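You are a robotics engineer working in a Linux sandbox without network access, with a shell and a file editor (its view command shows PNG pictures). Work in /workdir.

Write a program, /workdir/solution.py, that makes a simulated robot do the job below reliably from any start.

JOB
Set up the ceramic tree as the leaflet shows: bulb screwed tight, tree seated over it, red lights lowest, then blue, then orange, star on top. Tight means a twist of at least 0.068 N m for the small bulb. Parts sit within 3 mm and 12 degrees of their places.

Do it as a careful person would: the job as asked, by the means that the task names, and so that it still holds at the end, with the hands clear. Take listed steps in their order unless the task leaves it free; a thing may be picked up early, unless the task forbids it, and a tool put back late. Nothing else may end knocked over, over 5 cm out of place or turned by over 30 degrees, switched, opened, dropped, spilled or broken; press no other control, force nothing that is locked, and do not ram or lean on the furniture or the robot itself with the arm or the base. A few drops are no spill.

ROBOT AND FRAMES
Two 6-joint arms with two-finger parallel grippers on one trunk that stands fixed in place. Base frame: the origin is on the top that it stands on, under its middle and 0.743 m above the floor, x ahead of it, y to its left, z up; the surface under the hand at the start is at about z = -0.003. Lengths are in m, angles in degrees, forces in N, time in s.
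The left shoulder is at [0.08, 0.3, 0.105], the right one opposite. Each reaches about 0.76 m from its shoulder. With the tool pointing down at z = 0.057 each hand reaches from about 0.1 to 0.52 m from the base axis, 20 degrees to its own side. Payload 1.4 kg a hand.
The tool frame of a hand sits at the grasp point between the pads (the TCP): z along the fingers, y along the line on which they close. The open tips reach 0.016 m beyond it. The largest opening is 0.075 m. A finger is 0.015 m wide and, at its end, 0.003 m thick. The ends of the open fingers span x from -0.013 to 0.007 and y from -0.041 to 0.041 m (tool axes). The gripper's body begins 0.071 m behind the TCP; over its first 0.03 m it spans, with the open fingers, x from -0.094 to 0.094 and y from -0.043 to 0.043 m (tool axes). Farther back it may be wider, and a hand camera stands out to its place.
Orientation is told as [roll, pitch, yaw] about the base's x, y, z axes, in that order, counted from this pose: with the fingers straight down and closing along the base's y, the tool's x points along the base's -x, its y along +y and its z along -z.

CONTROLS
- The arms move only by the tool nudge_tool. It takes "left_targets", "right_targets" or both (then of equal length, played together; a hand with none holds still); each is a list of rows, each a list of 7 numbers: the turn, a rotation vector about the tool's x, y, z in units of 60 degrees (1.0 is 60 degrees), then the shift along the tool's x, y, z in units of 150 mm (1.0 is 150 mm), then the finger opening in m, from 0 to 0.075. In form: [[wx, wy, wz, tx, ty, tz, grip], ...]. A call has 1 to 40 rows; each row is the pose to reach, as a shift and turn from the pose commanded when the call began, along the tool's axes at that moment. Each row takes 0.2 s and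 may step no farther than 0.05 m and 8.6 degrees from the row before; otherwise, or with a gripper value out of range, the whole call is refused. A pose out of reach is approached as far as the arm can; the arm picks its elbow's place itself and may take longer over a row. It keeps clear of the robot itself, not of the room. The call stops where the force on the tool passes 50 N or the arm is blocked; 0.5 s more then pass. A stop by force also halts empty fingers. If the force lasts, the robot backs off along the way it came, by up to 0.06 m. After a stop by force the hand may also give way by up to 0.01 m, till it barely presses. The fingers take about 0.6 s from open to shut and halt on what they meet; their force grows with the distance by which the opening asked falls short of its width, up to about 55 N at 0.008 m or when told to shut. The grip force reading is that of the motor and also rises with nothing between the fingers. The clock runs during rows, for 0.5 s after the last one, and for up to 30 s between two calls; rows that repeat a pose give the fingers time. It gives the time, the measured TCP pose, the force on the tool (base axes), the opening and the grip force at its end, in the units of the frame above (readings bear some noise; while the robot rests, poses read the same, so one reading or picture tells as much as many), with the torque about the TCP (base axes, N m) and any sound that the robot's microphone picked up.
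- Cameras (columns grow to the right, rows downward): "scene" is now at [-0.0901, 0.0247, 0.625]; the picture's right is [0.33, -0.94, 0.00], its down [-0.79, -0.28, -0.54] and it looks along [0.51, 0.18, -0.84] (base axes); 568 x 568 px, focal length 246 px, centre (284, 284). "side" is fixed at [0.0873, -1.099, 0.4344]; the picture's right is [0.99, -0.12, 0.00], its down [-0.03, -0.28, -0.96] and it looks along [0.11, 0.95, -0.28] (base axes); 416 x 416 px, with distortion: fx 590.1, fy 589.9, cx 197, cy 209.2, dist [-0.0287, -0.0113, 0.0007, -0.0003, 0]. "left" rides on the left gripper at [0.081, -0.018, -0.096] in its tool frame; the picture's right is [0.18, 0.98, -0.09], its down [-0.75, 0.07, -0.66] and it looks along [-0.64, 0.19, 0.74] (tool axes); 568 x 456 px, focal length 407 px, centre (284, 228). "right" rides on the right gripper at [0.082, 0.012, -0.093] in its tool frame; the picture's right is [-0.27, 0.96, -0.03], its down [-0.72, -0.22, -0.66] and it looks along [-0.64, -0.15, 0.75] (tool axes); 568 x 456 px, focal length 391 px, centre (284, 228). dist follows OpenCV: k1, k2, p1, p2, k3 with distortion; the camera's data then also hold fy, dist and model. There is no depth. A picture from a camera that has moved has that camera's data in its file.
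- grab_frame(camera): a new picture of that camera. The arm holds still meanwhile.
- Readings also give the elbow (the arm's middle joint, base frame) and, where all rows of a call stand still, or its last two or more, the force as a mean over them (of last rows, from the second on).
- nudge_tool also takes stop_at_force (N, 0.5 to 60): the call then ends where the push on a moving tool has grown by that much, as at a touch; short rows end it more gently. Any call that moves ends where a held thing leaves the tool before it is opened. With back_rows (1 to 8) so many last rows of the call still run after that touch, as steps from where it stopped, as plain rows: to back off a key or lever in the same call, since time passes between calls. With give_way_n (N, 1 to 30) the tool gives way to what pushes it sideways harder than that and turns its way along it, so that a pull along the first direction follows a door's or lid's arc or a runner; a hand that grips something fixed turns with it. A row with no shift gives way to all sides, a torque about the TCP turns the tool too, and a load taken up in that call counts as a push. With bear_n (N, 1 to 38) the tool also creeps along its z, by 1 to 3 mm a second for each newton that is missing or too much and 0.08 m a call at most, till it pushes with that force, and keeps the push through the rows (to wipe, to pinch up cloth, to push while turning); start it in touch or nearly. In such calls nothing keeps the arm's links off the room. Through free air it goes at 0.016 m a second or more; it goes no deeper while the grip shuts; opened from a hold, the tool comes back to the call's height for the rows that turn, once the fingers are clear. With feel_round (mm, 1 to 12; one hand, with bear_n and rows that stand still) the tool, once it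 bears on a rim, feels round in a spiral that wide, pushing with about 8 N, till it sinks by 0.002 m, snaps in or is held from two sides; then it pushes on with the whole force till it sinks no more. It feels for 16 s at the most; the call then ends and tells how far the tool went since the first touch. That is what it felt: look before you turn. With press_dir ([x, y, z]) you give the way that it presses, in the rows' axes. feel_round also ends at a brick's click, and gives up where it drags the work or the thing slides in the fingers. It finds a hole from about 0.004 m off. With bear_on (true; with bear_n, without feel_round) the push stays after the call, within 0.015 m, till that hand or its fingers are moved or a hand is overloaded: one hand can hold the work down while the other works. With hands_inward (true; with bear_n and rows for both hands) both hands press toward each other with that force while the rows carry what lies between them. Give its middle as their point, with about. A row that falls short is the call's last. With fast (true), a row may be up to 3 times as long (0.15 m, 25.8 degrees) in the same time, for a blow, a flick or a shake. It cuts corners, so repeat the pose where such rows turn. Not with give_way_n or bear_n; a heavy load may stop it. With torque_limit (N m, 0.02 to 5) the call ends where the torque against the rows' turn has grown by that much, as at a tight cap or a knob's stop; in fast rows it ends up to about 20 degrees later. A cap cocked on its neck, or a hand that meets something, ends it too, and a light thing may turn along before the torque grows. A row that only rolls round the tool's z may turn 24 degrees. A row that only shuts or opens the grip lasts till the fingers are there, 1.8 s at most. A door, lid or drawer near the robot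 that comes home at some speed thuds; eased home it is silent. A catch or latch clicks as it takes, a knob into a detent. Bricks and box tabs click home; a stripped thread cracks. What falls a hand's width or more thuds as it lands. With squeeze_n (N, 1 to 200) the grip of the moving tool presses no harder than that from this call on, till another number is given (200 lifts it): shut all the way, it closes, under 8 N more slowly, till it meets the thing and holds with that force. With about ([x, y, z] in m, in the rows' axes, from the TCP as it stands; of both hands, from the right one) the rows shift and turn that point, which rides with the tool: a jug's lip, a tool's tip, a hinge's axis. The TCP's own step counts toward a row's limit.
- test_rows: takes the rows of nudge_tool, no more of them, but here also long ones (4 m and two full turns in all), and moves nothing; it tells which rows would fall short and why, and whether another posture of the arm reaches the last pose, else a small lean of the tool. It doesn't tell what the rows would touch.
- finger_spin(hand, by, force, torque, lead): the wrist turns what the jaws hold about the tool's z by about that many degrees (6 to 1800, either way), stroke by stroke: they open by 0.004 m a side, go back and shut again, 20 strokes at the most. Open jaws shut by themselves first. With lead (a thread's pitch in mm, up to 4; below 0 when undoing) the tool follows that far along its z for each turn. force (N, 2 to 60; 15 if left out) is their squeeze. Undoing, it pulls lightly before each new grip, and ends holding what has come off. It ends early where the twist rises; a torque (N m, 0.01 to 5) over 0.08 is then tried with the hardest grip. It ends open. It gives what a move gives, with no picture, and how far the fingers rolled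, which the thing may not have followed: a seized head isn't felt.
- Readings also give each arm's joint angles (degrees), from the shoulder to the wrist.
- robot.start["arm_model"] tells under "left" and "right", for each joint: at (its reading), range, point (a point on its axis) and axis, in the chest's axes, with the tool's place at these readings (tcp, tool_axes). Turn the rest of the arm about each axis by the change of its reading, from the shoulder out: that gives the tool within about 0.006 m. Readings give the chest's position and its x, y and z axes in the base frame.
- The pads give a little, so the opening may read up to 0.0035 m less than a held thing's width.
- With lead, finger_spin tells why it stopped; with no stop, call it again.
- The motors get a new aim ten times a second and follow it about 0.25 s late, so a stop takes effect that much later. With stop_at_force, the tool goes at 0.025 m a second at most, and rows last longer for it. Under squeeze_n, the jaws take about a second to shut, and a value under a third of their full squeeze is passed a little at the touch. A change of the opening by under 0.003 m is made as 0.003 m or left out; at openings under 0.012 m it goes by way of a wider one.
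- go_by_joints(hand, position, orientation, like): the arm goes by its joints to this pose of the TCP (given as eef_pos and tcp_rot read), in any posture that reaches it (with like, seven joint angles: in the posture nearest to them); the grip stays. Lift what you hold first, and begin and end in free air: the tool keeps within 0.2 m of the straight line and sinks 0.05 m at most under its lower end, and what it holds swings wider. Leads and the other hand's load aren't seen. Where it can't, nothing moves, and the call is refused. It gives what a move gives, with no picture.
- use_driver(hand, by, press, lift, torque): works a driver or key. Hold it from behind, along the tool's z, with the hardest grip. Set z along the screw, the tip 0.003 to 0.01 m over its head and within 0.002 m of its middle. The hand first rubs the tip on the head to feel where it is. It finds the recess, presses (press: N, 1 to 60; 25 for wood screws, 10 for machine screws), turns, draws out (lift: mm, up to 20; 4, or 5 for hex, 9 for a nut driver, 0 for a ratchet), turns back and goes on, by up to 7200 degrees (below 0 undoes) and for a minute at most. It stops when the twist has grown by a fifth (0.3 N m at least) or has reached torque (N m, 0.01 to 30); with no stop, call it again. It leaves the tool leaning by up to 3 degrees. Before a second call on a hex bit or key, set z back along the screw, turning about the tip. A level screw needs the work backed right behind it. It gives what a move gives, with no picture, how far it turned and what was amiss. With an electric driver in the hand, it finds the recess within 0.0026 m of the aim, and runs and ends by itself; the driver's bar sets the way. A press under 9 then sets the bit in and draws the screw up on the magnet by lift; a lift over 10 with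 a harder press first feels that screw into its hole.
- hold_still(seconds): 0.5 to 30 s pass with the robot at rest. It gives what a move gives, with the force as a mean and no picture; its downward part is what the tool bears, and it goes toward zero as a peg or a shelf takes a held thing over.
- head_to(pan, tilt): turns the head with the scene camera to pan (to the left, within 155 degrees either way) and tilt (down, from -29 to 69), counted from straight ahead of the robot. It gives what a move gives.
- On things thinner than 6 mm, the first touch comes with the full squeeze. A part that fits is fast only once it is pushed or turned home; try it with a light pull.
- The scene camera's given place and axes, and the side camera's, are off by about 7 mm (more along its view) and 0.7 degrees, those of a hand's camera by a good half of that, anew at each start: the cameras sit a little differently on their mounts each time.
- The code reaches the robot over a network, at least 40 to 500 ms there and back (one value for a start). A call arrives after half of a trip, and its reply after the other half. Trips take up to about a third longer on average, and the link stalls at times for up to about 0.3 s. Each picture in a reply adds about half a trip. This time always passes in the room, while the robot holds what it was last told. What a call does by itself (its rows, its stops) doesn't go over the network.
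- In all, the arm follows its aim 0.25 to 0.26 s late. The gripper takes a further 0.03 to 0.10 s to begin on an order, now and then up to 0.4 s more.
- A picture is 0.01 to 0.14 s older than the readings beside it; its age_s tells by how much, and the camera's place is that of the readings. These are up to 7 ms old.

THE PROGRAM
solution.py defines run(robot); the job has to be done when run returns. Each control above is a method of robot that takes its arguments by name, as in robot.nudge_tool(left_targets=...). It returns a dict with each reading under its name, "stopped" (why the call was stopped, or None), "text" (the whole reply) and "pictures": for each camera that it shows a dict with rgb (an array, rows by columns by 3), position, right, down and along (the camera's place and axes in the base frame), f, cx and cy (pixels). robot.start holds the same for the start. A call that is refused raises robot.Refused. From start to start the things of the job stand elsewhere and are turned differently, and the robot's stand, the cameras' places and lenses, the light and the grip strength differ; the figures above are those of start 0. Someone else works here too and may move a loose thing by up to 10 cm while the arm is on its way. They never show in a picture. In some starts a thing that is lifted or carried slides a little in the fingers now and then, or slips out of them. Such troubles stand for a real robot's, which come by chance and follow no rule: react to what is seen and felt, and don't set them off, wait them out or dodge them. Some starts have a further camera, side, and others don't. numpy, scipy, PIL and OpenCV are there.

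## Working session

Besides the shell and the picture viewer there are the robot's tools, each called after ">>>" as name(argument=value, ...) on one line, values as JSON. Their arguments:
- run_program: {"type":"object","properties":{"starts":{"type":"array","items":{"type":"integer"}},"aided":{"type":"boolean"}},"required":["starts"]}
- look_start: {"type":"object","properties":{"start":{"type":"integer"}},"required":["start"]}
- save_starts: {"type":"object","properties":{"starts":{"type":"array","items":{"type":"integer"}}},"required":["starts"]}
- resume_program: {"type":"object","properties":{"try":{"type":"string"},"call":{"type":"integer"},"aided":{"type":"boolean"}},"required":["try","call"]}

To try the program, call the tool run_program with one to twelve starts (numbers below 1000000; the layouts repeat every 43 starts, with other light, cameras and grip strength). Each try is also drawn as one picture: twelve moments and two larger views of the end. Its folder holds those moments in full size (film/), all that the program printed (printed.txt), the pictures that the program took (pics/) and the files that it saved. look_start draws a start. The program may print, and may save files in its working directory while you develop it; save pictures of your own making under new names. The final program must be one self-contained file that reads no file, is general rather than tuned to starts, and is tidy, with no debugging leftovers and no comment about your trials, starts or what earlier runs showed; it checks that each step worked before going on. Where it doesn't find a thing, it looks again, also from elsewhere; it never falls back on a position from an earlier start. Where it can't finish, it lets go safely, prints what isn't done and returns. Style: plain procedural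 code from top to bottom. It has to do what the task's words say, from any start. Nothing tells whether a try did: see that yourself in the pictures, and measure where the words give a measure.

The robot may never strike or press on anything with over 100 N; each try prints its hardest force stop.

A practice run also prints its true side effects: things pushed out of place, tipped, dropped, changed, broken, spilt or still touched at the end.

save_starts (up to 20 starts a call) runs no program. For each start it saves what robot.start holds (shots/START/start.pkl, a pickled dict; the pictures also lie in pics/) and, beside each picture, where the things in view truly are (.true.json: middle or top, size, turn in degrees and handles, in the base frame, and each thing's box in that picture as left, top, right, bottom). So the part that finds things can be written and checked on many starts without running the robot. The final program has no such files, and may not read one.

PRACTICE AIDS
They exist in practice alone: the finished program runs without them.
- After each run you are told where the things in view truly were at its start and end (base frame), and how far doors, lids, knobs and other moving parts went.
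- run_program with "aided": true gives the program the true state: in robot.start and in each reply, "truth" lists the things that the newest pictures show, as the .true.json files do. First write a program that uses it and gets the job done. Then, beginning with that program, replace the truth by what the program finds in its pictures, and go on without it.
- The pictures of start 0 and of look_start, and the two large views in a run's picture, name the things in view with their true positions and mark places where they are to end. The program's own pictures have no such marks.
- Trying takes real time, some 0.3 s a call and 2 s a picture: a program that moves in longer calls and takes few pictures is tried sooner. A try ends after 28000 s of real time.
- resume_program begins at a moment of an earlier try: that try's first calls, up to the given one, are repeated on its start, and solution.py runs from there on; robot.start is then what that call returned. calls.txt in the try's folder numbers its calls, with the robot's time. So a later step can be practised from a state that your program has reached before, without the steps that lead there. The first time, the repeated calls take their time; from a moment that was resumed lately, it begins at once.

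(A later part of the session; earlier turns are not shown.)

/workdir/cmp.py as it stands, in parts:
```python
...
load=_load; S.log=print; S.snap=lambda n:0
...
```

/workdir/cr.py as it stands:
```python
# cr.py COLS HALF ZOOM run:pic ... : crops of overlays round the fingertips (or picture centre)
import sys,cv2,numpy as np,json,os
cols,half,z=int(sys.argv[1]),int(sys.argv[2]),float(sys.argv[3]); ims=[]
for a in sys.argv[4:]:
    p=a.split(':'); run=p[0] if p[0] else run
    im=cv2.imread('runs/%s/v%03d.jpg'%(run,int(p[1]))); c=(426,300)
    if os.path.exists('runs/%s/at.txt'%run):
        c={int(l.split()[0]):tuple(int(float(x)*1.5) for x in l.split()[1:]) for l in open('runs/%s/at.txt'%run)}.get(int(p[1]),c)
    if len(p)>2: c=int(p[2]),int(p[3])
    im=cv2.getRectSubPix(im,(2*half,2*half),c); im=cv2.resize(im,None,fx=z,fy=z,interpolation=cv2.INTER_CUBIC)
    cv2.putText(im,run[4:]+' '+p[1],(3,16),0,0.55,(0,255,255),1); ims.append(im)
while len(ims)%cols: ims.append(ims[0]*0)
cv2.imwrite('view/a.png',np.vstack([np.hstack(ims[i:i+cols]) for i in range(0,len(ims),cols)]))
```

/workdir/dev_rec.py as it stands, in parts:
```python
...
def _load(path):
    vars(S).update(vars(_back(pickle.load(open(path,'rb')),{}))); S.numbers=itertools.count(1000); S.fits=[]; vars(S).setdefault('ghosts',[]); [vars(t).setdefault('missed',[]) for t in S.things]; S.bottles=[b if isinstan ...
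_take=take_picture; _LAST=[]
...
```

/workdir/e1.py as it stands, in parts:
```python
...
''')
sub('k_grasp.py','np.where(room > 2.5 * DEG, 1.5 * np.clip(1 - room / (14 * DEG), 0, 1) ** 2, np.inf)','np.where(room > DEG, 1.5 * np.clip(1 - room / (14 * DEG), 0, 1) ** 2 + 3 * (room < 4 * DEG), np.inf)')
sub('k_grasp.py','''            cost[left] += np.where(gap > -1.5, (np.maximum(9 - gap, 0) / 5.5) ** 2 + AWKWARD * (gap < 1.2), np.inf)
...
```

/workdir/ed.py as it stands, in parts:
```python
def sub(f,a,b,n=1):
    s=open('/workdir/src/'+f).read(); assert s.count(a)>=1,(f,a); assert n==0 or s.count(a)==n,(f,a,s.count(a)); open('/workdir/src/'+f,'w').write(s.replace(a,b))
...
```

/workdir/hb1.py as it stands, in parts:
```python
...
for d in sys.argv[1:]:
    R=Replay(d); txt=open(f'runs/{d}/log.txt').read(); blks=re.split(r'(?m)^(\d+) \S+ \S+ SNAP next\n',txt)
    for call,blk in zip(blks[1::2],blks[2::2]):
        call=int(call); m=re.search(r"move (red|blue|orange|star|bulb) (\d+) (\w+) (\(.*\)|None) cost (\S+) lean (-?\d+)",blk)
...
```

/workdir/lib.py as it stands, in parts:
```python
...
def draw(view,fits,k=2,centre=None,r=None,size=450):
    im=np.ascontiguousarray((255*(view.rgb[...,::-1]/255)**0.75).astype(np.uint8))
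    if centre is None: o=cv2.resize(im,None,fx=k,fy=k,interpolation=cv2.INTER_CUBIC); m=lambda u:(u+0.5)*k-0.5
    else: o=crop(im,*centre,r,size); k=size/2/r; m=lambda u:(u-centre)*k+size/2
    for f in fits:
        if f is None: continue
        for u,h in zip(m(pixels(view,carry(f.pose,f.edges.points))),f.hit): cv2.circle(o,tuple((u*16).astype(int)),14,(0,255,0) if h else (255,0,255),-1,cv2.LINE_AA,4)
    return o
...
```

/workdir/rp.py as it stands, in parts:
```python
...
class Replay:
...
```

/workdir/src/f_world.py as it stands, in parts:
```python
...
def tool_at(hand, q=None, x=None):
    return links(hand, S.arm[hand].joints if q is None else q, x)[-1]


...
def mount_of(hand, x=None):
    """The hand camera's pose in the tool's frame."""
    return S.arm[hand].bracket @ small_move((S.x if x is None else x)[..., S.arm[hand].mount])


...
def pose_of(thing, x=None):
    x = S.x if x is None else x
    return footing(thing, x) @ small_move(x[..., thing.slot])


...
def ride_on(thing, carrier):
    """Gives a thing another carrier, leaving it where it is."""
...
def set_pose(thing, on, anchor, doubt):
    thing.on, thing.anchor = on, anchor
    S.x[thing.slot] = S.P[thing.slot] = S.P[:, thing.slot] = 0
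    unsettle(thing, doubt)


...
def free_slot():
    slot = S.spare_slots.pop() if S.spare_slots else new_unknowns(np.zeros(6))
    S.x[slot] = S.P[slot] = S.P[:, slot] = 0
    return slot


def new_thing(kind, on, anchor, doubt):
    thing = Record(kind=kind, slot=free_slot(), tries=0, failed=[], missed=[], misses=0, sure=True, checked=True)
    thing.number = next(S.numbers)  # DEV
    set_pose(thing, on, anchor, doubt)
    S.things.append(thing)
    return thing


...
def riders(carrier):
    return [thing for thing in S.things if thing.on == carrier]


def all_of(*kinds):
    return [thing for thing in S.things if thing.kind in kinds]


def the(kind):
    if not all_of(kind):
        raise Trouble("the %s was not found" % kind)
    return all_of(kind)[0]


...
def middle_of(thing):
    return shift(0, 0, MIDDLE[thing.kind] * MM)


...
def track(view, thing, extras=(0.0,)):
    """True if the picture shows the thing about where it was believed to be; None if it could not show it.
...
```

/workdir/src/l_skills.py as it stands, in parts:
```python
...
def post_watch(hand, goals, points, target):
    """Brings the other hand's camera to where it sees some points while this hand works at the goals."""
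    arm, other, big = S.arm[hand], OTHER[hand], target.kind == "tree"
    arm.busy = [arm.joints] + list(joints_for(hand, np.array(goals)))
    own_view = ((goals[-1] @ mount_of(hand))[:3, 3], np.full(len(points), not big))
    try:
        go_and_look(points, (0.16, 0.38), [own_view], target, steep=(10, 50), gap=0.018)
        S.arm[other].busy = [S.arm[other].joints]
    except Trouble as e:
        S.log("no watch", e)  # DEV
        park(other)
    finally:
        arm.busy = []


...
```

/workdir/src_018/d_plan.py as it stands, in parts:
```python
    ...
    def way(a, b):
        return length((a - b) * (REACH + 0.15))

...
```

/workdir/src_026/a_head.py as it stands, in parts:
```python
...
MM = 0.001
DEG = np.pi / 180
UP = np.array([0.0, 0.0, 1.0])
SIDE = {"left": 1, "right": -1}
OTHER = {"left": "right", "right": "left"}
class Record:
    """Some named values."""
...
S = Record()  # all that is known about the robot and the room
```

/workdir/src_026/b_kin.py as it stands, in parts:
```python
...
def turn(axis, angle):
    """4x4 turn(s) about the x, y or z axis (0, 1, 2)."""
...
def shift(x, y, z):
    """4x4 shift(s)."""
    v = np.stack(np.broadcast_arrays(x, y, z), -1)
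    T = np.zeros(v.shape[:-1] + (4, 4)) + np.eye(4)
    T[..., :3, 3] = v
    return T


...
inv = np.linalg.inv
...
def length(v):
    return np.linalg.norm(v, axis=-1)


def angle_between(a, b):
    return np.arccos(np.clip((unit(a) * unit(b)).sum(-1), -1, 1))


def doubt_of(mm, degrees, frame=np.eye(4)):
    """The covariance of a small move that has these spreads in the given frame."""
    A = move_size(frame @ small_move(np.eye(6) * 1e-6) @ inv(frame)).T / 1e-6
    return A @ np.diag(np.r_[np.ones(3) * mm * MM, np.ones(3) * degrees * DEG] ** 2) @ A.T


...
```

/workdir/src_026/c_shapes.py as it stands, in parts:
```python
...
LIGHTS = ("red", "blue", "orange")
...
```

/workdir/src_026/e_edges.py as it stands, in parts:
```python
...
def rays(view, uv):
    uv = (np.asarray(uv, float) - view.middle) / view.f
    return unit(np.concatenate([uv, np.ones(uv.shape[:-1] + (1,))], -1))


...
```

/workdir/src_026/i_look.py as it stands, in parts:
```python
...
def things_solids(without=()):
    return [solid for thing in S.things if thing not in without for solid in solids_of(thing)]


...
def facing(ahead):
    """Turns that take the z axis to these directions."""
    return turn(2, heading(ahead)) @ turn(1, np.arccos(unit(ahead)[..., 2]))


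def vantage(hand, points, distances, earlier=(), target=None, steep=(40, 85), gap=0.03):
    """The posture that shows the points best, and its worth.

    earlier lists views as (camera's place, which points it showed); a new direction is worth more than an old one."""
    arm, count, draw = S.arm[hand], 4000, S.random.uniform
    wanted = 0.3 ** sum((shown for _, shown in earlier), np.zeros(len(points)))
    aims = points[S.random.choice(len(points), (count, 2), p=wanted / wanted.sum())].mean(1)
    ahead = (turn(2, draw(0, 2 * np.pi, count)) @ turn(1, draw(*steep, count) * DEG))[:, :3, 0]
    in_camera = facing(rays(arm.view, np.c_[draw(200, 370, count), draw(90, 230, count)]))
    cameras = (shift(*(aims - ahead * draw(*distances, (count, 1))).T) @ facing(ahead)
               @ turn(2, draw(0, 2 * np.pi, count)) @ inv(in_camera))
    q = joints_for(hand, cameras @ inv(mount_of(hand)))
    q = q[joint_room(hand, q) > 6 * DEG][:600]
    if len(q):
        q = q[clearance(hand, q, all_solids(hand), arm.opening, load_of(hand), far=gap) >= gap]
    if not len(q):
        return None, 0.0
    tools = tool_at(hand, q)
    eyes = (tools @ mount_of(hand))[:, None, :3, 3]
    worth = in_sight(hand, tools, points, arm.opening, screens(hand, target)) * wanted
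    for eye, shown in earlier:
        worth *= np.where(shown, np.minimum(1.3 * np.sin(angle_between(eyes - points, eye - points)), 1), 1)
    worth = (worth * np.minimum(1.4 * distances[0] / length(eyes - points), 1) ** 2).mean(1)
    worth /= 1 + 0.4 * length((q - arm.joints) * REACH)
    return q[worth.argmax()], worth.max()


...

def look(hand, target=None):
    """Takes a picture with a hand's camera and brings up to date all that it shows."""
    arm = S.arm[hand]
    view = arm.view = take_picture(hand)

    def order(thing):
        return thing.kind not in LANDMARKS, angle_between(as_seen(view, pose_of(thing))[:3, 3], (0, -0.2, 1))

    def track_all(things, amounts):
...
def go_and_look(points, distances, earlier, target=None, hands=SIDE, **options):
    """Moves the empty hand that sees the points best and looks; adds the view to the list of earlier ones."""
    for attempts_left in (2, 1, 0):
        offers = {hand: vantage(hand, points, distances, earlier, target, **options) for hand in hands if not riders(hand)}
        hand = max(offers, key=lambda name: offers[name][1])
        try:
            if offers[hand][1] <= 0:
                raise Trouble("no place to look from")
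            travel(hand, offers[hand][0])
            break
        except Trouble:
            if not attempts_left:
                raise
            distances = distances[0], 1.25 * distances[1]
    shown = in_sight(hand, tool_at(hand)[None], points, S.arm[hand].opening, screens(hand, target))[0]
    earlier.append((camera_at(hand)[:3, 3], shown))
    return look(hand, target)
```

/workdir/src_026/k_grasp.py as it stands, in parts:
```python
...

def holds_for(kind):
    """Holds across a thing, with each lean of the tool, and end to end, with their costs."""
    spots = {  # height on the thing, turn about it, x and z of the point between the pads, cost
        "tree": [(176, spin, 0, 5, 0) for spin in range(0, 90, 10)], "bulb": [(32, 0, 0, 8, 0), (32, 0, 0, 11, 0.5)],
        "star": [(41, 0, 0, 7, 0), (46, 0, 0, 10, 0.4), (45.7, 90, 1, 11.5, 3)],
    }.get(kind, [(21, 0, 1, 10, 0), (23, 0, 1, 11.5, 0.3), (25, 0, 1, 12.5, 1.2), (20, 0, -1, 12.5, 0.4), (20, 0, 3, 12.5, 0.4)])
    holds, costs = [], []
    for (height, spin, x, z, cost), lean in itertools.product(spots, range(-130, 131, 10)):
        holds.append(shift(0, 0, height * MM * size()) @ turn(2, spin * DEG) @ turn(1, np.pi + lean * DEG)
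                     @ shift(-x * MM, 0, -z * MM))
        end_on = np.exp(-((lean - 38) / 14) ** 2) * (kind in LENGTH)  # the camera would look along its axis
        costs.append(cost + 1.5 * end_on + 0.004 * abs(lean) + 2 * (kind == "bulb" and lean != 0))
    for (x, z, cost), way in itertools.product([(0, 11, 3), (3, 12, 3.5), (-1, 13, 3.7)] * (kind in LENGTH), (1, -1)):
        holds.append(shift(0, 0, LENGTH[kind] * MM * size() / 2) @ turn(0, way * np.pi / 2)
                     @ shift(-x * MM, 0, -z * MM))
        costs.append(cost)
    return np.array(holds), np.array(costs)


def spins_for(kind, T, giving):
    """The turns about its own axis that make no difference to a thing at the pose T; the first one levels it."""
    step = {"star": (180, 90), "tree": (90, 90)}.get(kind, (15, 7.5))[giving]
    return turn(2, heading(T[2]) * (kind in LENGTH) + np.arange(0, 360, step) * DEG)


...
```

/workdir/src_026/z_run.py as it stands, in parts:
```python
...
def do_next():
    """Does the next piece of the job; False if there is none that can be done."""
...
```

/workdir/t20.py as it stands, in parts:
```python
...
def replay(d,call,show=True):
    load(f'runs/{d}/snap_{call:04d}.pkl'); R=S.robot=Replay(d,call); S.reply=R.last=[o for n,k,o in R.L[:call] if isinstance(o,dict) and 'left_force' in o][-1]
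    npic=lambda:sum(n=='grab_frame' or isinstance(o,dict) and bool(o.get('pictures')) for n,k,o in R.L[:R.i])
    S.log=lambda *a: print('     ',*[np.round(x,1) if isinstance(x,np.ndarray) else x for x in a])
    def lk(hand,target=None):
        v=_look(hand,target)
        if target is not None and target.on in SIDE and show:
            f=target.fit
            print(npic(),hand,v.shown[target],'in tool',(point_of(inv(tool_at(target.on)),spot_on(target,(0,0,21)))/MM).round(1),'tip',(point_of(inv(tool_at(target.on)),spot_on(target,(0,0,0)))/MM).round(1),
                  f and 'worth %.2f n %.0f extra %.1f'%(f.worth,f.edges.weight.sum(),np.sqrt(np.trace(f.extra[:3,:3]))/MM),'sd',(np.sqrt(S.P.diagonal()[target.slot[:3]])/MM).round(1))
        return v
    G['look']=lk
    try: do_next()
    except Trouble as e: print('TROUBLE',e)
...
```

View /workdir/view/a.png

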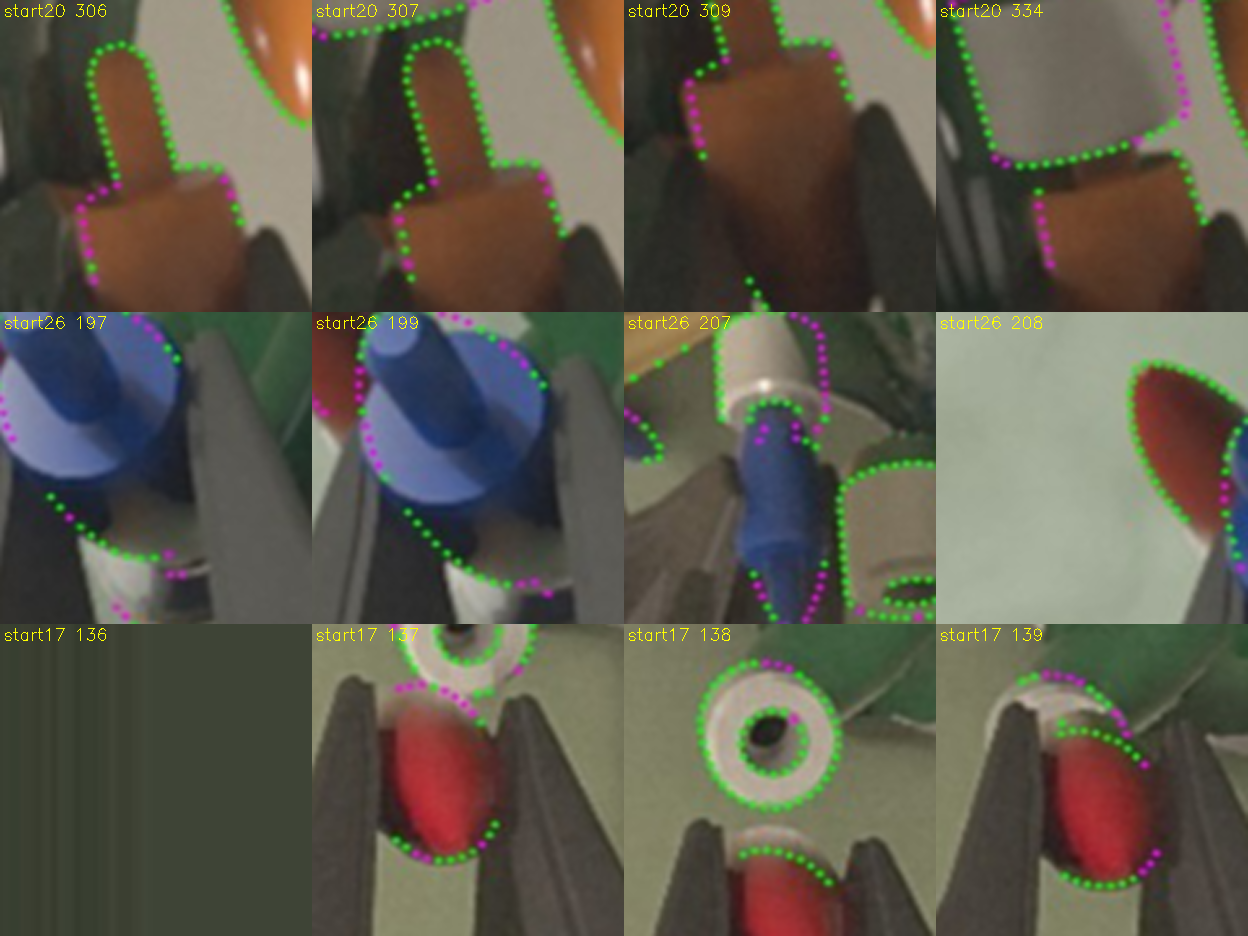

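```bash
cd /workdir && grep -E "blue 36" runs/026_start26/log.txt | head -5; cat src/j_find.py | sed -n 95,256p; python cr.py 4 60 2.6 026_start26:189 :190 :191 :192
```

```text
73 158s p28 found blue 36 0 [True, True] [187.5,33.9,2.0] tilt 91
564 1002s p188 move blue 36 right ('blue', 3) cost 2.84 lean 60
575 1023s p192 take blue 36 miss [0.4,0.5,-0.3,-0.4,0.1,0.1]
616 1088s p208 move blue 36 right ('blue', 3) cost 2.05 lean 60
659 1146s p227 move blue 36 right ('blue', 2) cost 2.02 lean 60
    return [kind for kind, count in WANTED.items() if len(alike(kind)) < count]


def sort_by_hue(light, views):
    """Notes a new light's hue. Once all eight warm ones are known, the four reddest are the red ones."""
    inside = lathe([(2, z) for z in range(16, 32, 3)], count=4) * MM
    colours = [sample(view.rgb, pixels(view, carry(as_seen(view, pose_of(light)), inside))) for view in views]
    light.hue = np.median(hue_of(np.concatenate(colours).T))
    lights = sorted(all_of(*WARM), key=lambda each: each.hue)
    if len(lights) == 8:
        for rank, each in enumerate(lights):
            each.kind = WARM[rank // 4]


def leaning_guesses(view, kind, cloud, others):
    """The ways in which a thing may lean, at the place where this patch and one in another view meet."""
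    eye, ray = view.pose[:3, 3], view.pose[:3, :3] @ rays(view, cloud.mean(0))
    meetings = []
    for other in others:
        for patch in other.spots.get(kind, []):
            both = np.c_[ray, -other.pose[:3, :3] @ rays(other, patch.mean(0))]
            far = np.linalg.lstsq(both, other.pose[:3, 3] - eye, rcond=None)[0]
            meetings.append((length(eye + both @ far - other.pose[:3, 3]), *(eye + ray * far[0] - UP * table_height())))
    miss, x, y, z = min(meetings, default=(1, 0, 0, 0))
    if miss > 3 * MM or not 0 < z < 0.27:
        return []
    doubt = doubt_of(3, np.array([18, 18, 1]), shift(0, 0, MIDDLE[kind] * MM))
    return [(None, shift(x, y, z) @ turn(2, yaw * DEG) @ turn(1, tilt * DEG) @ shift(0, 0, -MIDDLE[kind] * MM * size()), doubt)
            for tilt, step in [(0, 360), (35, 60), (75, 45), (105, 45)] for yaw in range(0, 360, step)]


def find_small(view, earlier):
    """Adds the lights, bulb and star that a view shows together with at least one of the earlier ones."""
    view.spots = {}
    for kind in missing():
        view.spots[kind] = spots_of(view, kind)
        for cloud in view.spots[kind]:
            known = [pixels(view, (as_seen(view, pose_of(thing)) @ middle_of(thing))[:3, 3]) for thing in alike(kind)]
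            if kind in missing() and all(length(cloud - uv).min() > 3 for uv in known):
                for guesser in (seated_guesses, guesses_for, functools.partial(leaning_guesses, others=earlier)):
                    if add_small(view, earlier, kind, guesser(view, kind, cloud)):
                        break


def add_small(view, earlier, kind, guesses):
    """Adds a thing if a view and most of the earlier ones bear out one of the guesses."""
    if not guesses:
        return False
    thing = new_thing(kind, *guesses[0])
    at = spot_on(thing, (0, 0, MIDDLE[kind]))
    others = [other for other in earlier[::-1] if in_picture(other, pixels(other, point_of(inv(other.pose), at)), -40)]
    before = S.x.copy(), S.P.copy()
    verdicts = best_guess([view] + others[:5], thing, guesses) if others else [None]
    on_its_tip = pose_of(thing)[2, 2] < -0.6
    if not verdicts[0] or verdicts.count(True) < max(2, 2 * verdicts.count(False)) or on_its_tip:
        S.x, S.P = before
        forget(thing)
        return False
    if kind in WARM:
        sort_by_hue(thing, itertools.compress([view] + others, verdicts))
    S.log("found", thing.kind, thing.number, float(vars(thing).get("hue", 0)), verdicts, pose_of(thing)[:3, 3] / MM, "tilt", round(angle_between(pose_of(thing)[:3, 2], UP) / DEG))  # DEV
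    middle = spot_on(thing, (0, 0, MIDDLE[kind]))
    if over_board(middle):
        ride_on(thing, the("board"))
    elif middle[2] > 0.04 and gap_at(middle, solids_of(the("tree"))) < 0.04:
        ride_on(thing, the("tree"))
    return True


def survey(middle, radius, most):
    """Looks over a part of the table from all sides, till nothing is missing or for so many views."""
    points = GRID[::5, ::5] + UP * (table_height() + 0.008)
    points = points[(length((points - middle)[..., :2]) < radius) & (points[..., 0] > 0)]
    points += [UP * 0.018 * over_board(point, 0.002) for point in points]
    if length((pose_of(the("tree"))[:3, 3] - middle)[:2]) < radius and the("tree").on:
        points = np.r_[points, marks_of(the("tree")) + UP * 0.015]
    views, earlier = [], []
    try:
        while len(views) < most and len(points) and missing():
            view = keep_view(go_and_look(points, (0.19, 0.28), earlier))
            find_small(view, views)
            views.append(view)
    finally:
        S.spare_slots += [view.slot for view in views]


def marks_of(thing):
    """Points all over a thing, for choosing views of it."""
    if thing.kind == "board":
        points = np.r_[oblong(*BOARD, 2), HOLES]
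    elif thing.kind == "tree":
        points = sum(CUPS.values(), [(0, 0, 187), (0, 0, 165)])
    elif thing.kind == "base":
        points = lathe([(61, 8), (25, 38), (8, 43)], count=6)
    else:
        points = lathe([(3, 0), (GIRTH[thing.kind], MIDDLE[thing.kind]), (3, 1.65 * MIDDLE[thing.kind])], count=4)
    return carry(pose_of(thing), np.array(points) * MM * size())


def settle(thing):
    """Looks at the base, board or tree from close by, till two views agree on how it is turned."""
    period, yaws = {"base": (90, range(-40, 50, 10)), "board": (180, (0, 90, 180, 270)), "tree": (90, [0])}[thing.kind]
    earlier, last = [], None
    for _ in range(6):
        thing.sure = False
        view = go_and_look(marks_of(thing), (0.18, 0.26), earlier, thing, steep=(35, 75), gap=0.035)
        T = shift(*pose_of(thing)[:2, 3], 0) @ turn(2, heading(pose_of(thing)[:, 0]))
        if best_guess([view], thing, [(None, T @ turn(2, yaw * DEG), on_table(8, 5)) for yaw in yaws])[0]:
            yaw = heading(pose_of(thing)[:, 0])
            S.log("settle", thing.kind, view.camera, round(yaw / DEG))  # DEV
            if last is not None and abs(wrap(yaw - last, period * DEG)) < 5 * DEG:
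                for each in [thing] + riders(thing):
                    each.sure, each.misses = True, 0
                return
            last = yaw
    forget(thing)


def scan_table(pan):
    """Looks with the head camera for whichever of leaflet, base, board and tree aren't known."""
    for hand in SIDE:
        park(hand)
    if pan is not None:
        note(S.robot.head_to(pan=pan, tilt=55))
    view = take_picture("scene")
    if S.leaflet is None:
        S.leaflet = find_leaflet(view)
    for thing in filter(is_away, all_of(*LANDMARKS)):
        find_big(view, thing)
    return view


def correct_room(view):
    """Moves the leaflet and the bottles to where they are, now that the big things tell how the head camera sat."""
    back = inv(view.pose)
    for thing in all_of(*LANDMARKS):
        track(view, thing)
    view.pose = view.pose @ small_move(S.x[view.slot])

    def corrected(point):
        return at_height(view, pixels(view, point_of(back, point)), 0)

    for bottle in S.bottles:
        bottle.foot = corrected(bottle.foot)
    if S.leaflet is not None:
        left, right = (corrected(point_of(S.leaflet, (0, y, 0))) for y in (0.2, -0.2))
        S.log("leaflet moved", ((left + right) / 2 - S.leaflet[:3, 3]) / MM, "bottles", np.array([[*b.foot[:2], b.radius] for b in S.bottles]) * 100)  # DEV
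        S.leaflet = shift(*(left + right) / 2) @ turn(2, heading(left - right) - np.pi / 2)


def find_landmarks():
    """Makes sure of the base, board and tree."""
    things = all_of(*LANDMARKS)
    for pan in (15, 35, 0, -30):
        if any(is_away(thing) for thing in things):
            scan_table(pan)
        for thing in things:
            if not (thing.sure or is_away(thing) or is_away(the("tree"))):
                settle(thing)
    for thing in filter(is_away, things):
        raise Trouble("the %s was not found" % thing.kind)
```

View /workdir/view/a.png

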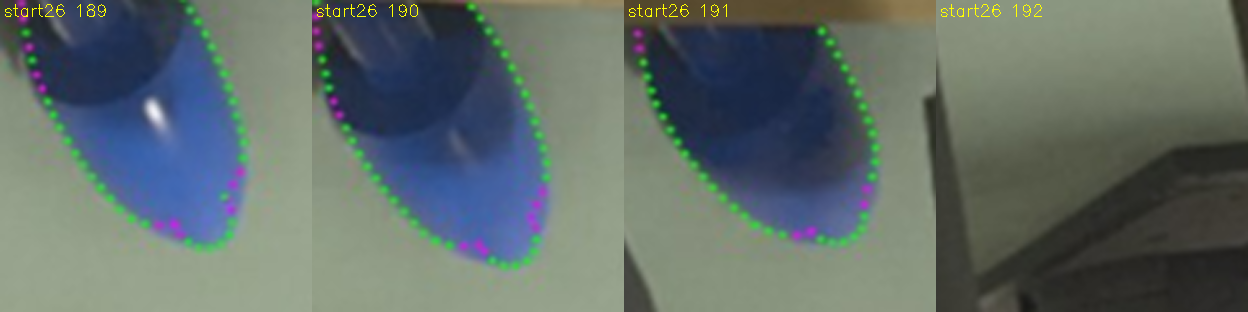

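```bash
cd /workdir && grep -n "def best_guess" -A26 src/*.py | cut -d- -f3- ; cat > t22.py <<'E'
from rp import *
import sys,re
G=do_next.__globals__; _look=G['look']; OUT=[]
def lk(hand,target=None):
    v=_look(hand,target)
    for t in all_of(*LIGHTS):
        if t.on not in SIDE and abs(pose_of(t)[2,2])<.5 and t.fit is not None and t in v.shown:
            fit,before=t.fit,(S.x.copy(),S.P.copy(),t.anchor)
            ride_on(t,t.on); set_pose(t,t.on,t.anchor@shift(0,0,.041)@turn(0,np.pi),doubt_of(2,4,middle_of(t)))
            track(v,t); w=t.fit.worth if t.fit else -1
            S.x,S.P,t.anchor=before; t.fit=fit
            OUT.append((t.number,fit.worth,w,fit.edges.weight.sum(),t is target))
    return v
G['look']=lk
d=sys.argv[1]; R=Replay(d)
for f in sorted(glob.glob(f'runs/{d}/snap*'))[1:]:
    call=int(f[-8:-4]); load(f); S.robot=R; R.i=call; S.log=lambda *a:0
    S.reply=R.last=[o for n,k,o in R.L[:call] if isinstance(o,dict) and 'left_force' in o][-1]
    try: do_next()
    except Exception as e: pass
A=np.array(OUT)
for n in np.unique(A[:,0]):
    a=A[A[:,0]==n]; print(d,int(n),len(a),'worth',np.median(a[:,1]).round(2),'flipped',np.median(a[:,2]).round(2),'better:',[(round(float(x[1]),2),round(float(x[2]),2),int(x[3]),int(x[4])) for x in a if x[2]>max(x[1]+.05,0)][:12])
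E
export OMP_NUM_THREADS=1 OPENBLAS_NUM_THREADS=1; python t22.py 026_start26 > scratch/a.txt & python t22.py 026_start20; wait; cat scratch/a.txt
```

```text
src/j_find.py:4:def best_guess(views, thing, guesses):
    """Gives the thing the guess (carrier, pose, doubt) that the views bear out best; tells how each view went."""
    before, best = (S.x, S.P), None
    for guess in guesses:
        S.x, S.P = before[0].copy(), before[1].copy()
        set_pose(thing, *guess)
        score, verdicts = 0.0, []
        for view in views:
            verdicts.append(track(view, thing))
            if verdicts[-1] is not None:
                score += thing.fit.count * (thing.fit.share - 0.5) - 0.3 * min(thing.fit.surprise, 30)
            if not verdicts[0]:
                break
        if best is None or (bool(verdicts[0]), score) > best[0]:
            best = (bool(verdicts[0]), score), verdicts, S.x, S.P, thing.on, thing.anchor
    _, verdicts, S.x, S.P, thing.on, thing.anchor = best
    return verdicts


def hue_of(rgb):
    """0 for red, 60 for yellow, -120 for blue."""
    return np.arctan2(3 ** 0.5 * (rgb[1] - rgb[2]), 2 * rgb[0] - rgb[1] - rgb[2]) / DEG


HUES = {"red": (-30, 15), "orange": (15, 36), "star": (30, 65), "blue": (-165, -95), "bulb": (-180, 180)}


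026_start20 40 42 worth 0.29 flipped 0.03 better: []
026_start20 42 45 worth 0.32 flipped 0.02 better: []
026_start20 50 4 worth 0.28 flipped 0.19 better: []
026_start20 52 12 worth 0.23 flipped 0.01 better: []
026_start20 53 14 worth 0.28 flipped 0.19 better: []
026_start20 54 26 worth 0.3 flipped 0.06 better: [(-0.31, 0.21, 19, 0), (0.18, 0.27, 21, 0)]
026_start26 29 22 worth 0.29 flipped 0.07 better: []
026_start26 36 39 worth 0.0 flipped 0.24 better: [(0.1, 0.24, 36, 0), (0.05, 0.26, 37, 0), (0.1, 0.24, 36, 0), (0.08, 0.26, 37, 0), (0.06, 0.24, 38, 0), (0.08, 0.29, 38, 0), (0.09, 0.27, 40, 0), (0.2, 0.32, 41, 0), (-0.07, 0.27, 74, 0), (-0.05, 0.19, 78, 0), (-0.03, 0.26, 79, 0), (-0.08, 0.23, 80, 0)]
026_start26 38 47 worth 0.32 flipped 0.11 better: [(0.27, 0.32, 19, 0)]
026_start26 54 14 worth 0.25 flipped 0.18 better: [(0.08, 0.32, 17, 0), (0.25, 0.32, 15, 0)]
026_start26 55 15 worth 0.29 flipped 0.0 better: []
026_start26 75 42 worth 0.28 flipped -0.0 better: []
026_start26 76 77 worth 0.3 flipped 0.06 better: []
026_start26 1001 4 worth 0.3 flipped 0.15 better: []
```

```bash
cd /workdir && python - <<'E'
from ed import *
sub('i_look.py','''def look(hand, target=None):''','''def check_way_round(view, light):
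    """A lying light looks much the same end for end, so the pictures are weighed for and against the other way."""
    fit, before = light.fit, (S.x.copy(), S.P.copy(), light.anchor)
    ride_on(light, light.on)
    set_pose(light, light.on, light.anchor @ shift(0, 0, 0.041) @ turn(0, np.pi), doubt_of(2, 4, middle_of(light)))
    shown = track(view, light)
    if shown is not None:
        light.backing += fit.edges.weight.sum() * (fit.worth - light.fit.worth)
    if shown and light.backing < -10:
        S.log("flip", light.number)  # DEV
        light.backing, view.shown[light] = 10, True
    else:
        (S.x, S.P, light.anchor), light.fit = before, fit


def look(hand, target=None):''')
sub('i_look.py','''    for thing in things:
        unclear =''','''    for thing in things:
        lying = thing.on not in SIDE and abs(pose_of(thing)[2, 2]) < 0.5
        if thing.kind in LIGHTS and lying and thing.fit and thing.backing < 25:
            check_way_round(view, thing)
        unclear =''')
sub('f_world.py','''    thing = Record(kind=kind, slot=free_slot(), tries=0, failed=[], missed=[], misses=0, sure=True, checked=True)
''','''    thing = Record(kind=kind, slot=free_slot(), sure=True, checked=True,
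                   misses=0, backing=0.0,  # pictures against its place, and the evidence for its way round
                   tries=0, failed=[], missed=[])  # mishaps, and the grips that failed to take it or to seat it
''')
sub('k_grasp.py','((lean - 38) / 14)','((lean - 36) / 20)')
E
sed -i "s/\[vars(t).setdefault('missed',\[\]) for t in S.things\]/[(vars(t).setdefault('missed',[]),vars(t).setdefault('backing',0)) for t in S.things]/" dev_rec.py
cat > t23.py <<'E'
from rp import *
import sys,re
G=do_next.__globals__
class Got(Exception): pass
def gal(points,distances,earlier,target=None,**o):
    h=OTHER[S.at_work[0]]
    for st,di,gap in [((10,50),(.16,.38),.018),((45,85),(.16,.38),.018),((0,50),(.3,.5),.018),((10,50),(.11,.2),.018),((10,50),(.16,.38),.01)]:
        q,w=vantage(h,points,di,earlier,target,steep=st,gap=gap)
        e=(tool_at(h,q)@mount_of(h))[:3,3]-points.mean(0) if w else UP
        print('   %.2f d%.0f el%.0f a%.0f'%(w,length(e)/MM,90-angle_between(e,UP)/DEG,angle_between(e,earlier[0][0]-points.mean(0))/DEG),end=' |')
    print(); raise Got()
G['go_and_look']=gal
src=open('src_026/k_grasp.py').read(); exec(src[src.index('def holds_for'):src.index('def spins_for')],G)
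for d in sys.argv[1:]:
    R=Replay(d); blks=re.split(r'(?m)^(\d+) \S+ \S+ SNAP next\n',open(f'runs/{d}/log.txt').read())
    for call,blk in zip(blks[1::2],blks[2::2]):
        if 'no watch' not in blk: continue
        call=int(call); load(f'runs/{d}/snap_{call:04d}.pkl'); S.robot=R; R.i=call; S.log=lambda *a:a[0]=='move' and print(d,*a)
        S.reply=R.last=[o for n,k,o in R.L[:call] if isinstance(o,dict) and 'left_force' in o][-1]
        try: do_next()
        except Got: pass
        except Exception as e: print('x',e)
E
export OMP_NUM_THREADS=1 OPENBLAS_NUM_THREADS=1; (for s in 0 18; do python t23.py 026_start$s; done) > scratch/a.txt & for s in 20 29 19; do python t23.py 026_start$s; done; wait; cat scratch/a.txt; python t20.py 026_start26 564 | head -5
```

```text
026_start20 move blue 52 right ('blue', 2) cost 2.5456059939481173 lean -70
   0.00 d1000 el90 a97 |   0.00 d1000 el90 a97 |   0.00 d1000 el90 a97 |   0.00 d1000 el90 a97 |   0.00 d1000 el90 a97 |
x 'NoneType' object is not subscriptable
026_start20 move orange 42 right ('orange', 1) cost 2.7578969120208425 lean -70
   0.00 d1000 el90 a100 |   0.00 d1000 el90 a100 |   0.00 d1000 el90 a100 |   0.00 d1000 el90 a100 |   0.00 d1000 el90 a100 |
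026_start29 move orange 63 right ('orange', 3) cost 0.9124345471575521 lean -30
   0.00 d1000 el90 a58 |   0.00 d1000 el90 a58 |   0.00 d1000 el90 a58 |   0.00 d1000 el90 a58 |   0.22 d211 el35 a103 |
026_start19 move star 17 right ('star', 0) cost 0.2842544596752336 lean -40
   0.00 d1000 el90 a62 |   0.00 d1000 el90 a62 |   0.00 d1000 el90 a62 |   0.00 d1000 el90 a62 |   0.26 d193 el43 a94 |
026_start0 move blue 37 right ('blue', 3) cost 2.153544364847135 lean -60
   0.00 d1000 el90 a88 |   0.00 d1000 el90 a88 |   0.00 d1000 el90 a88 |   0.00 d1000 el90 a88 |   0.00 d1000 el90 a88 |
026_start0 move orange 39 right ('orange', 3) cost 1.23339477099587 lean -30
   0.00 d1000 el90 a61 |   0.00 d1000 el90 a61 |   0.21 d301 el18 a63 |   0.00 d1000 el90 a61 |   0.21 d221 el26 a102 |
026_start18 move red 47 right ('red', 2) cost 0.9943221330263843 lean -40
   0.00 d1000 el90 a71 |   0.00 d1000 el90 a71 |   0.00 d1000 el90 a71 |   0.00 d1000 el90 a71 |   0.00 d1000 el90 a71 |
026_start18 move blue 60 right ('blue', 2) cost 2.2418236899199777 lean -60
   0.00 d1000 el90 a91 |   0.00 d1000 el90 a91 |   0.00 d1000 el90 a91 |   0.00 d1000 el90 a91 |   0.00 d1000 el90 a91 |
026_start18 move orange 50 right ('orange', 2) cost 1.1905601652480726 lean -30
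   0.00 d1000 el90 a60 |   0.00 d1000 el90 a60 |   0.00 d1000 el90 a60 |   0.00 d1000 el90 a60 |   0.00 d1000 el90 a60 |
      move blue 36 right ('blue', 3) cost 3.068285533335132 lean 60
      flip 36
TROUBLE the blue has moved
```

```bash
cd /workdir && sed -n 26,45p src/i_look.py; sed -n 116,130p src/d_plan.py; python - <<'E'
s=open('t23.py').read()
s=s.replace("    for st,di,gap in [","""    _c,_i=G['clearance'],G['in_sight']
    def c(*a,**k):
        r=_c(*a,**k); print('n',len(r),'gaps',np.percentile(r,[50,80,95,100])/MM); return r
    def i(hand,tools,points,op,sol):
        r=_i(hand,tools,points,op,sol); print('seen',len(r),r.any(1).sum(),'without arm',_i(hand,tools,points,op,things_solids([target])).any(1).sum(),_i(hand,tools,points,op,[]).any(1).sum()); return r
    G['clearance'],G['in_sight']=c,i; vantage(h,points,distances,earlier,target,**o); G['clearance'],G['in_sight']=_c,_i
    print('pt',points.mean(0),'tree',pose_of(the('tree'))[:3,3],'q',S.arm[OTHER[h]].joints/DEG); raise Got()
    for st,di,gap in [""")
open('t24.py','w').write(s)
E
export OMP_NUM_THREADS=1 OPENBLAS_NUM_THREADS=1; (for s in 0 18; do python t24.py 026_start$s; done) > scratch/a.txt & for s in 20 29 19; do python t24.py 026_start$s; done; wait; cat scratch/a.txt
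```

```text
def room_solids(hand, postures=()):
    """The rest of the robot, the leaflet, the wall behind it and the other things on the table, made a bit bigger.

    Unless its postures are given, the other arm counts as parked if it isn't busy."""
    solids = robot_solids(hand, postures or S.arm[OTHER[hand]].busy or [parked(OTHER[hand])])
    solids += [rod(bottle.foot, bottle.foot + UP * 0.23, bottle.radius + 0.02) for bottle in S.bottles]
    solids += [solid for kind, solid in S.ghosts if kind in missing()]
    if S.leaflet is not None:
        solids += [box(S.leaflet @ CARD @ shift(0.04, 0, 0.15), (0.052, 0.225, 0.165)),
                   box(S.leaflet @ shift(0.1, 0, 0), (0.11, 0.225, 0.03)),
                   box(S.leaflet @ shift(0.39, 0, 0), (0.2, 1.5, 1.5))]
    return solids


def all_solids(hand, postures=()):
    return room_solids(hand, postures) + things_solids(riders(hand))


def balls_of(kind, T):
    """Balls round a thing that has the pose T."""
def robot_solids(hand, postures):
    """The parts of the robot that this arm has to keep clear of, with the other arm in these postures."""
    other = OTHER[hand]
    solids = [cone(-0.02 * UP, 0.125, 0.064, 0.058), rod((0.012, 0, 0.07), (-0.14, 0, 0.62), 0.042),
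              rod((-0.11, 0, 0.62), (-0.11, 0, 0.66), 0.09), cone(shoulder(other) * (1, 1, 0), 0.1, 0.046, 0.05)]
    solids += [box(shift(0.06, shoulder(side)[1], 0), (0.045, 0.109, 0.033)) for side in SIDE]
    for q in postures:
        frames = links(other, q)
        for k, a, b, radius in [(1, (0, 0, 0), (0, 0, 0.264), 0.065), (2, (-0.05, 0, 0.03), (-0.06, 0, 0.245), 0.06),
                                (3, (-0.06, 0, 0.07), (0, 0, 0.06), 0.06), (5, (0, 0, 0), (0, 0, 0.1), 0.085),
                                (6, (0, -0.035, -0.005), (0, 0.035, -0.005), 0.04),
                                (6, (0, 0, -0.115), (0.09, 0, -0.11), 0.05)]:
            solids.append(rod(point_of(frames[k], a), point_of(frames[k], b), radius))
        for tree in set(riders(other)) & set(all_of("tree")):
            solids.append(rod(*carry(frames[6] @ inv(hold_on(tree)), [(0, 0, 0.02), (0, 0, 0.07)]), 0.085))
026_start20 move blue 52 right ('blue', 2) cost 2.5456059939481173 lean -70
n 83 gaps [-51.52 -32.97 -13.96  -2.6 ]
pt [0.18 0.14 0.09] tree [0.23 0.18 0.02] q [ 86.34  -1.34 130.69 -23.11  26.09  12.2 ]
x 'NoneType' object is not subscriptable
026_start20 move orange 42 right ('orange', 1) cost 2.7578969120208425 lean -70
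n 6 gaps [-75.31 -59.84 -52.97 -50.68]
pt [0.18 0.18 0.14] tree [0.23 0.18 0.02] q [94.07 16.   96.01 11.3  58.71 36.2 ]
026_start29 move orange 63 right ('orange', 3) cost 0.9124345471575521 lean -30
n 216 gaps [-58.2  -27.04  -6.44   9.48]
pt [0.26 0.14 0.13] tree [0.28 0.18 0.02] q [64.28 30.91 57.12 62.41 -3.   -4.8 ]
026_start19 move star 17 right ('star', 0) cost 0.2842544596752336 lean -40
n 69 gaps [-59.55 -41.08 -15.26  17.26]
pt [0.25 0.13 0.22] tree [0.25 0.13 0.03] q [67.76 31.6  32.3  79.41 10.2  19.39]
026_start0 move blue 37 right ('blue', 3) cost 2.153544364847135 lean -60
n 181 gaps [-81.57 -47.2  -21.7    6.09]
pt [0.18 0.12 0.1 ] tree [0.24 0.14 0.03] q [90.13 22.6  83.8  58.61 56.79 74.09]
026_start0 move orange 39 right ('orange', 3) cost 1.23339477099587 lean -30
n 177 gaps [-50.77 -28.73  -8.51   2.86]
pt [0.22 0.1  0.15] tree [0.24 0.14 0.03] q [67.12 17.19 72.28 60.09 -0.89  1.12]
026_start18 move red 47 right ('red', 2) cost 0.9943221330263843 lean -40
n 261 gaps [-48.82 -25.73  -8.25   6.22]
pt [0.23 0.15 0.05] tree [0.26 0.21 0.02] q [72.81 18.01 97.51 22.01  5.1  11.89]
026_start18 move blue 60 right ('blue', 2) cost 2.2418236899199777 lean -60
n 59 gaps [-72.86 -43.31 -28.84  -8.  ]
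pt [0.21 0.19 0.09] tree [0.26 0.21 0.02] q [88.39 26.11 85.03 27.11 49.11 47.98]
026_start18 move orange 50 right ('orange', 2) cost 1.1905601652480726 lean -30
n 67 gaps [-67.42 -43.3  -37.78 -13.31]
pt [0.24 0.17 0.13] tree [0.26 0.21 0.02] q [71.42 39.77 40.98 68.29  3.4  12.8 ]
```

```bash
cd /workdir && python - <<'E'
from ed import *
sub('i_look.py','''def vantage(hand, points, distances, earlier=(), target=None, steep=(40, 85), gap=0.03):
    """The posture that shows the points best, and its worth.

    earlier lists views as (camera's place, which points it showed); a new direction is worth more than an old one."""
''','''def vantage(hand, points, distances, earlier, target, leeway, steep=(40, 85), gap=0.03):
    """The posture that shows the points best, and its worth.

    earlier lists views as (camera's place, which points it showed); a new direction is worth more than an old one.
    With leeway (0 to 1), the points may be farther away and nearer to the picture's edge."""
''')
sub('i_look.py','''    in_camera = facing(rays(arm.view, np.c_[draw(200, 370, count), draw(90, 230, count)]))
    cameras = (shift(*(aims - ahead * draw(*distances, (count, 1))).T) @ facing(ahead)
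               @ turn(2, draw(0, 2 * np.pi, count)) @ inv(in_camera))
''','''    in_camera = facing(rays(arm.view, (285, 160) + draw(-1, 1, (count, 2)) * (85 + 160 * leeway, 70 + 60 * leeway)))
    places = aims - ahead * draw(distances[0], distances[1] * (1 + 0.5 * leeway), (count, 1))
    cameras = shift(*places.T) @ facing(ahead) @ turn(2, draw(0, 2 * np.pi, count)) @ inv(in_camera)
''')
sub('i_look.py','''    arm, count, draw = S.arm[hand], 4000, S.random.uniform''','''    arm, count, draw = S.arm[hand], int(4000 + 16000 * leeway), S.random.uniform''')
sub('i_look.py','''6 * DEG][:600]''','''6 * DEG][:count // 7]''')
sub('i_look.py','''    for attempts_left in (2, 1, 0):
        offers = {hand: vantage(hand, points, distances, earlier, target, **options) for hand in hands if not riders(hand)}
''','''    for leeway in (0, 0.5, 1):
        offers = {hand: vantage(hand, points, distances, earlier, target, leeway, **options)
                  for hand in hands if not riders(hand)}
''')
sub('i_look.py','''            if not attempts_left:
                raise
            distances = distances[0], 1.25 * distances[1]
''','''            if leeway == 1:
                raise
''')
s=open('t23.py').read()
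s=s.replace("[((10,50),(.16,.38),.018),((45,85),(.16,.38),.018),((0,50),(.3,.5),.018),((10,50),(.11,.2),.018),((10,50),(.16,.38),.01)]","[((10,50),.5,.018),((10,50),1,.018),((10,50),0,.01),((10,50),.5,.01),((10,50),1,.01),((0,70),1,.01)]").replace("vantage(h,points,di,earlier,target,","vantage(h,points,(.16,.38),earlier,target,di,")
open('t23.py','w').write(s)
E
grep -n "def find_way" -A50 src/d_plan.py | cut -d- -f2-
export OMP_NUM_THREADS=1 OPENBLAS_NUM_THREADS=1; (for s in 0 18; do python t23.py 026_start$s; done) > scratch/a.txt & for s in 20 29 19; do python t23.py 026_start$s; done; wait; cat scratch/a.txt
```

```text
146:def find_way(hand, start, goal, solids, opening, load=None, margin=0.016):
    """A list of postures from start to goal along which the arm keeps clear; ways grow from both ends till they meet."""
    ends = clearance(hand, np.array([start, goal]), solids, opening, load)

    def is_free(a, b):
        for step in (0.06, 0.012):
            q = between_postures(a, b, step)
            need = np.full(len(q), margin)
            for end, gap in zip((start, goal), ends):
                need = np.minimum(need, gap - 0.002 + 0.15 * length((q - end) * REACH))
            if (clearance(hand, q, solids, opening, load) < need).any():
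                return False
        return True

    def extend(ways, via):
        for way in ways[:1] + sorted(ways[1:], key=lambda way: effort(way[-1], via))[:2]:
            if is_free(way[-1], via):
                ways.append(way + [via])
                return ways[-1]

    def shortened(way):
        skip = next((k for k in range(len(way) - 1, 1, -1) if is_free(way[0], way[k])), 1)
        return way[:1] + shortened(way[skip:]) if way else []

    if is_free(start, goal):
        return [start, goal]
    from_start, from_goal = [[start]], [[goal]]
    for spread in (0.12, 0.25, 0.45, 0.7) * 3:
        share = S.random.uniform(-0.2, 1.2, (150, 1)) + S.random.normal(0, spread / 2, (150, 6))
        vias = start + np.clip(share, 0, 1) * (goal - start) + S.random.normal(0, spread * 0.5, (150, 6))
        vias[:, 1:3] -= S.random.uniform(0, spread * 1.5, (150, 2))
        vias = vias[joint_room(hand, vias) > 2 * DEG]
        vias = vias[clearance(hand, vias, solids, opening, load) > margin + 0.006] if len(vias) else vias
        for via in sorted(vias[:30], key=lambda via: effort(start, via) + effort(via, goal)):
            there, back = extend(from_start, via), extend(from_goal, via)
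            if there and back:
                return shortened(there + back[-2::-1])
    if margin > 0.01:
        return find_way(hand, start, goal, solids, opening, load, 0.007)
    raise Trouble("no free way for the %s arm" % hand)


026_start20 move blue 52 right ('blue', 2) cost 2.5456059939481173 lean -70
   0.00 d1000 el90 a97 |   0.15 d273 el23 a140 |   0.12 d230 el17 a130 |   0.06 d285 el38 a141 |   0.23 d191 el43 a92 |   0.24 d220 el54 a109 |
x 'NoneType' object is not subscriptable
026_start20 move orange 42 right ('orange', 1) cost 2.7578969120208425 lean -70
   0.00 d1000 el90 a100 |   0.21 d164 el20 a137 |   0.00 d1000 el90 a100 |   0.00 d1000 el90 a100 |   0.23 d189 el35 a135 |   0.22 d199 el52 a126 |
026_start29 move orange 63 right ('orange', 3) cost 0.9124345471575521 lean -30
   0.11 d312 el19 a67 |   0.25 d223 el44 a95 |   0.02 d258 el22 a120 |   0.23 d232 el46 a73 |   0.27 d217 el37 a76 |   0.26 d201 el33 a97 |
026_start19 move star 17 right ('star', 0) cost 0.2842544596752336 lean -40
   0.25 d186 el30 a107 |   0.25 d180 el47 a85 |   0.26 d167 el45 a77 |   0.25 d219 el44 a93 |   0.26 d206 el42 a86 |   0.26 d173 el41 a70 |
026_start0 move blue 37 right ('blue', 3) cost 2.153544364847135 lean -60
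   0.21 d227 el50 a94 |   0.18 d271 el18 a97 |   0.00 d1000 el90 a88 |   0.18 d258 el24 a113 |   0.19 d213 el44 a116 |   0.26 d218 el31 a88 |
026_start0 move orange 39 right ('orange', 3) cost 1.23339477099587 lean -30
   0.09 d339 el28 a67 |   0.18 d257 el15 a121 |   0.00 d1000 el90 a61 |   0.00 d1000 el90 a61 |   0.27 d205 el26 a88 |   0.24 d218 el34 a97 |
026_start18 move red 47 right ('red', 2) cost 0.9943221330263843 lean -40
   0.19 d267 el37 a107 |   0.15 d298 el13 a122 |   0.00 d1000 el90 a71 |   0.20 d256 el16 a118 |   0.20 d257 el39 a102 |   0.17 d272 el52 a101 |
026_start18 move blue 60 right ('blue', 2) cost 2.2418236899199777 lean -60
   0.00 d1000 el90 a91 |   0.25 d235 el31 a84 |   0.00 d1000 el90 a91 |   0.00 d1000 el90 a91 |   0.27 d201 el39 a83 |   0.26 d217 el45 a101 |
026_start18 move orange 50 right ('orange', 2) cost 1.1905601652480726 lean -30
   0.00 d1000 el90 a60 |   0.00 d1000 el90 a60 |   0.00 d1000 el90 a60 |   0.00 d1000 el90 a60 |   0.22 d182 el49 a92 |   0.00 d1000 el90 a60 |
```

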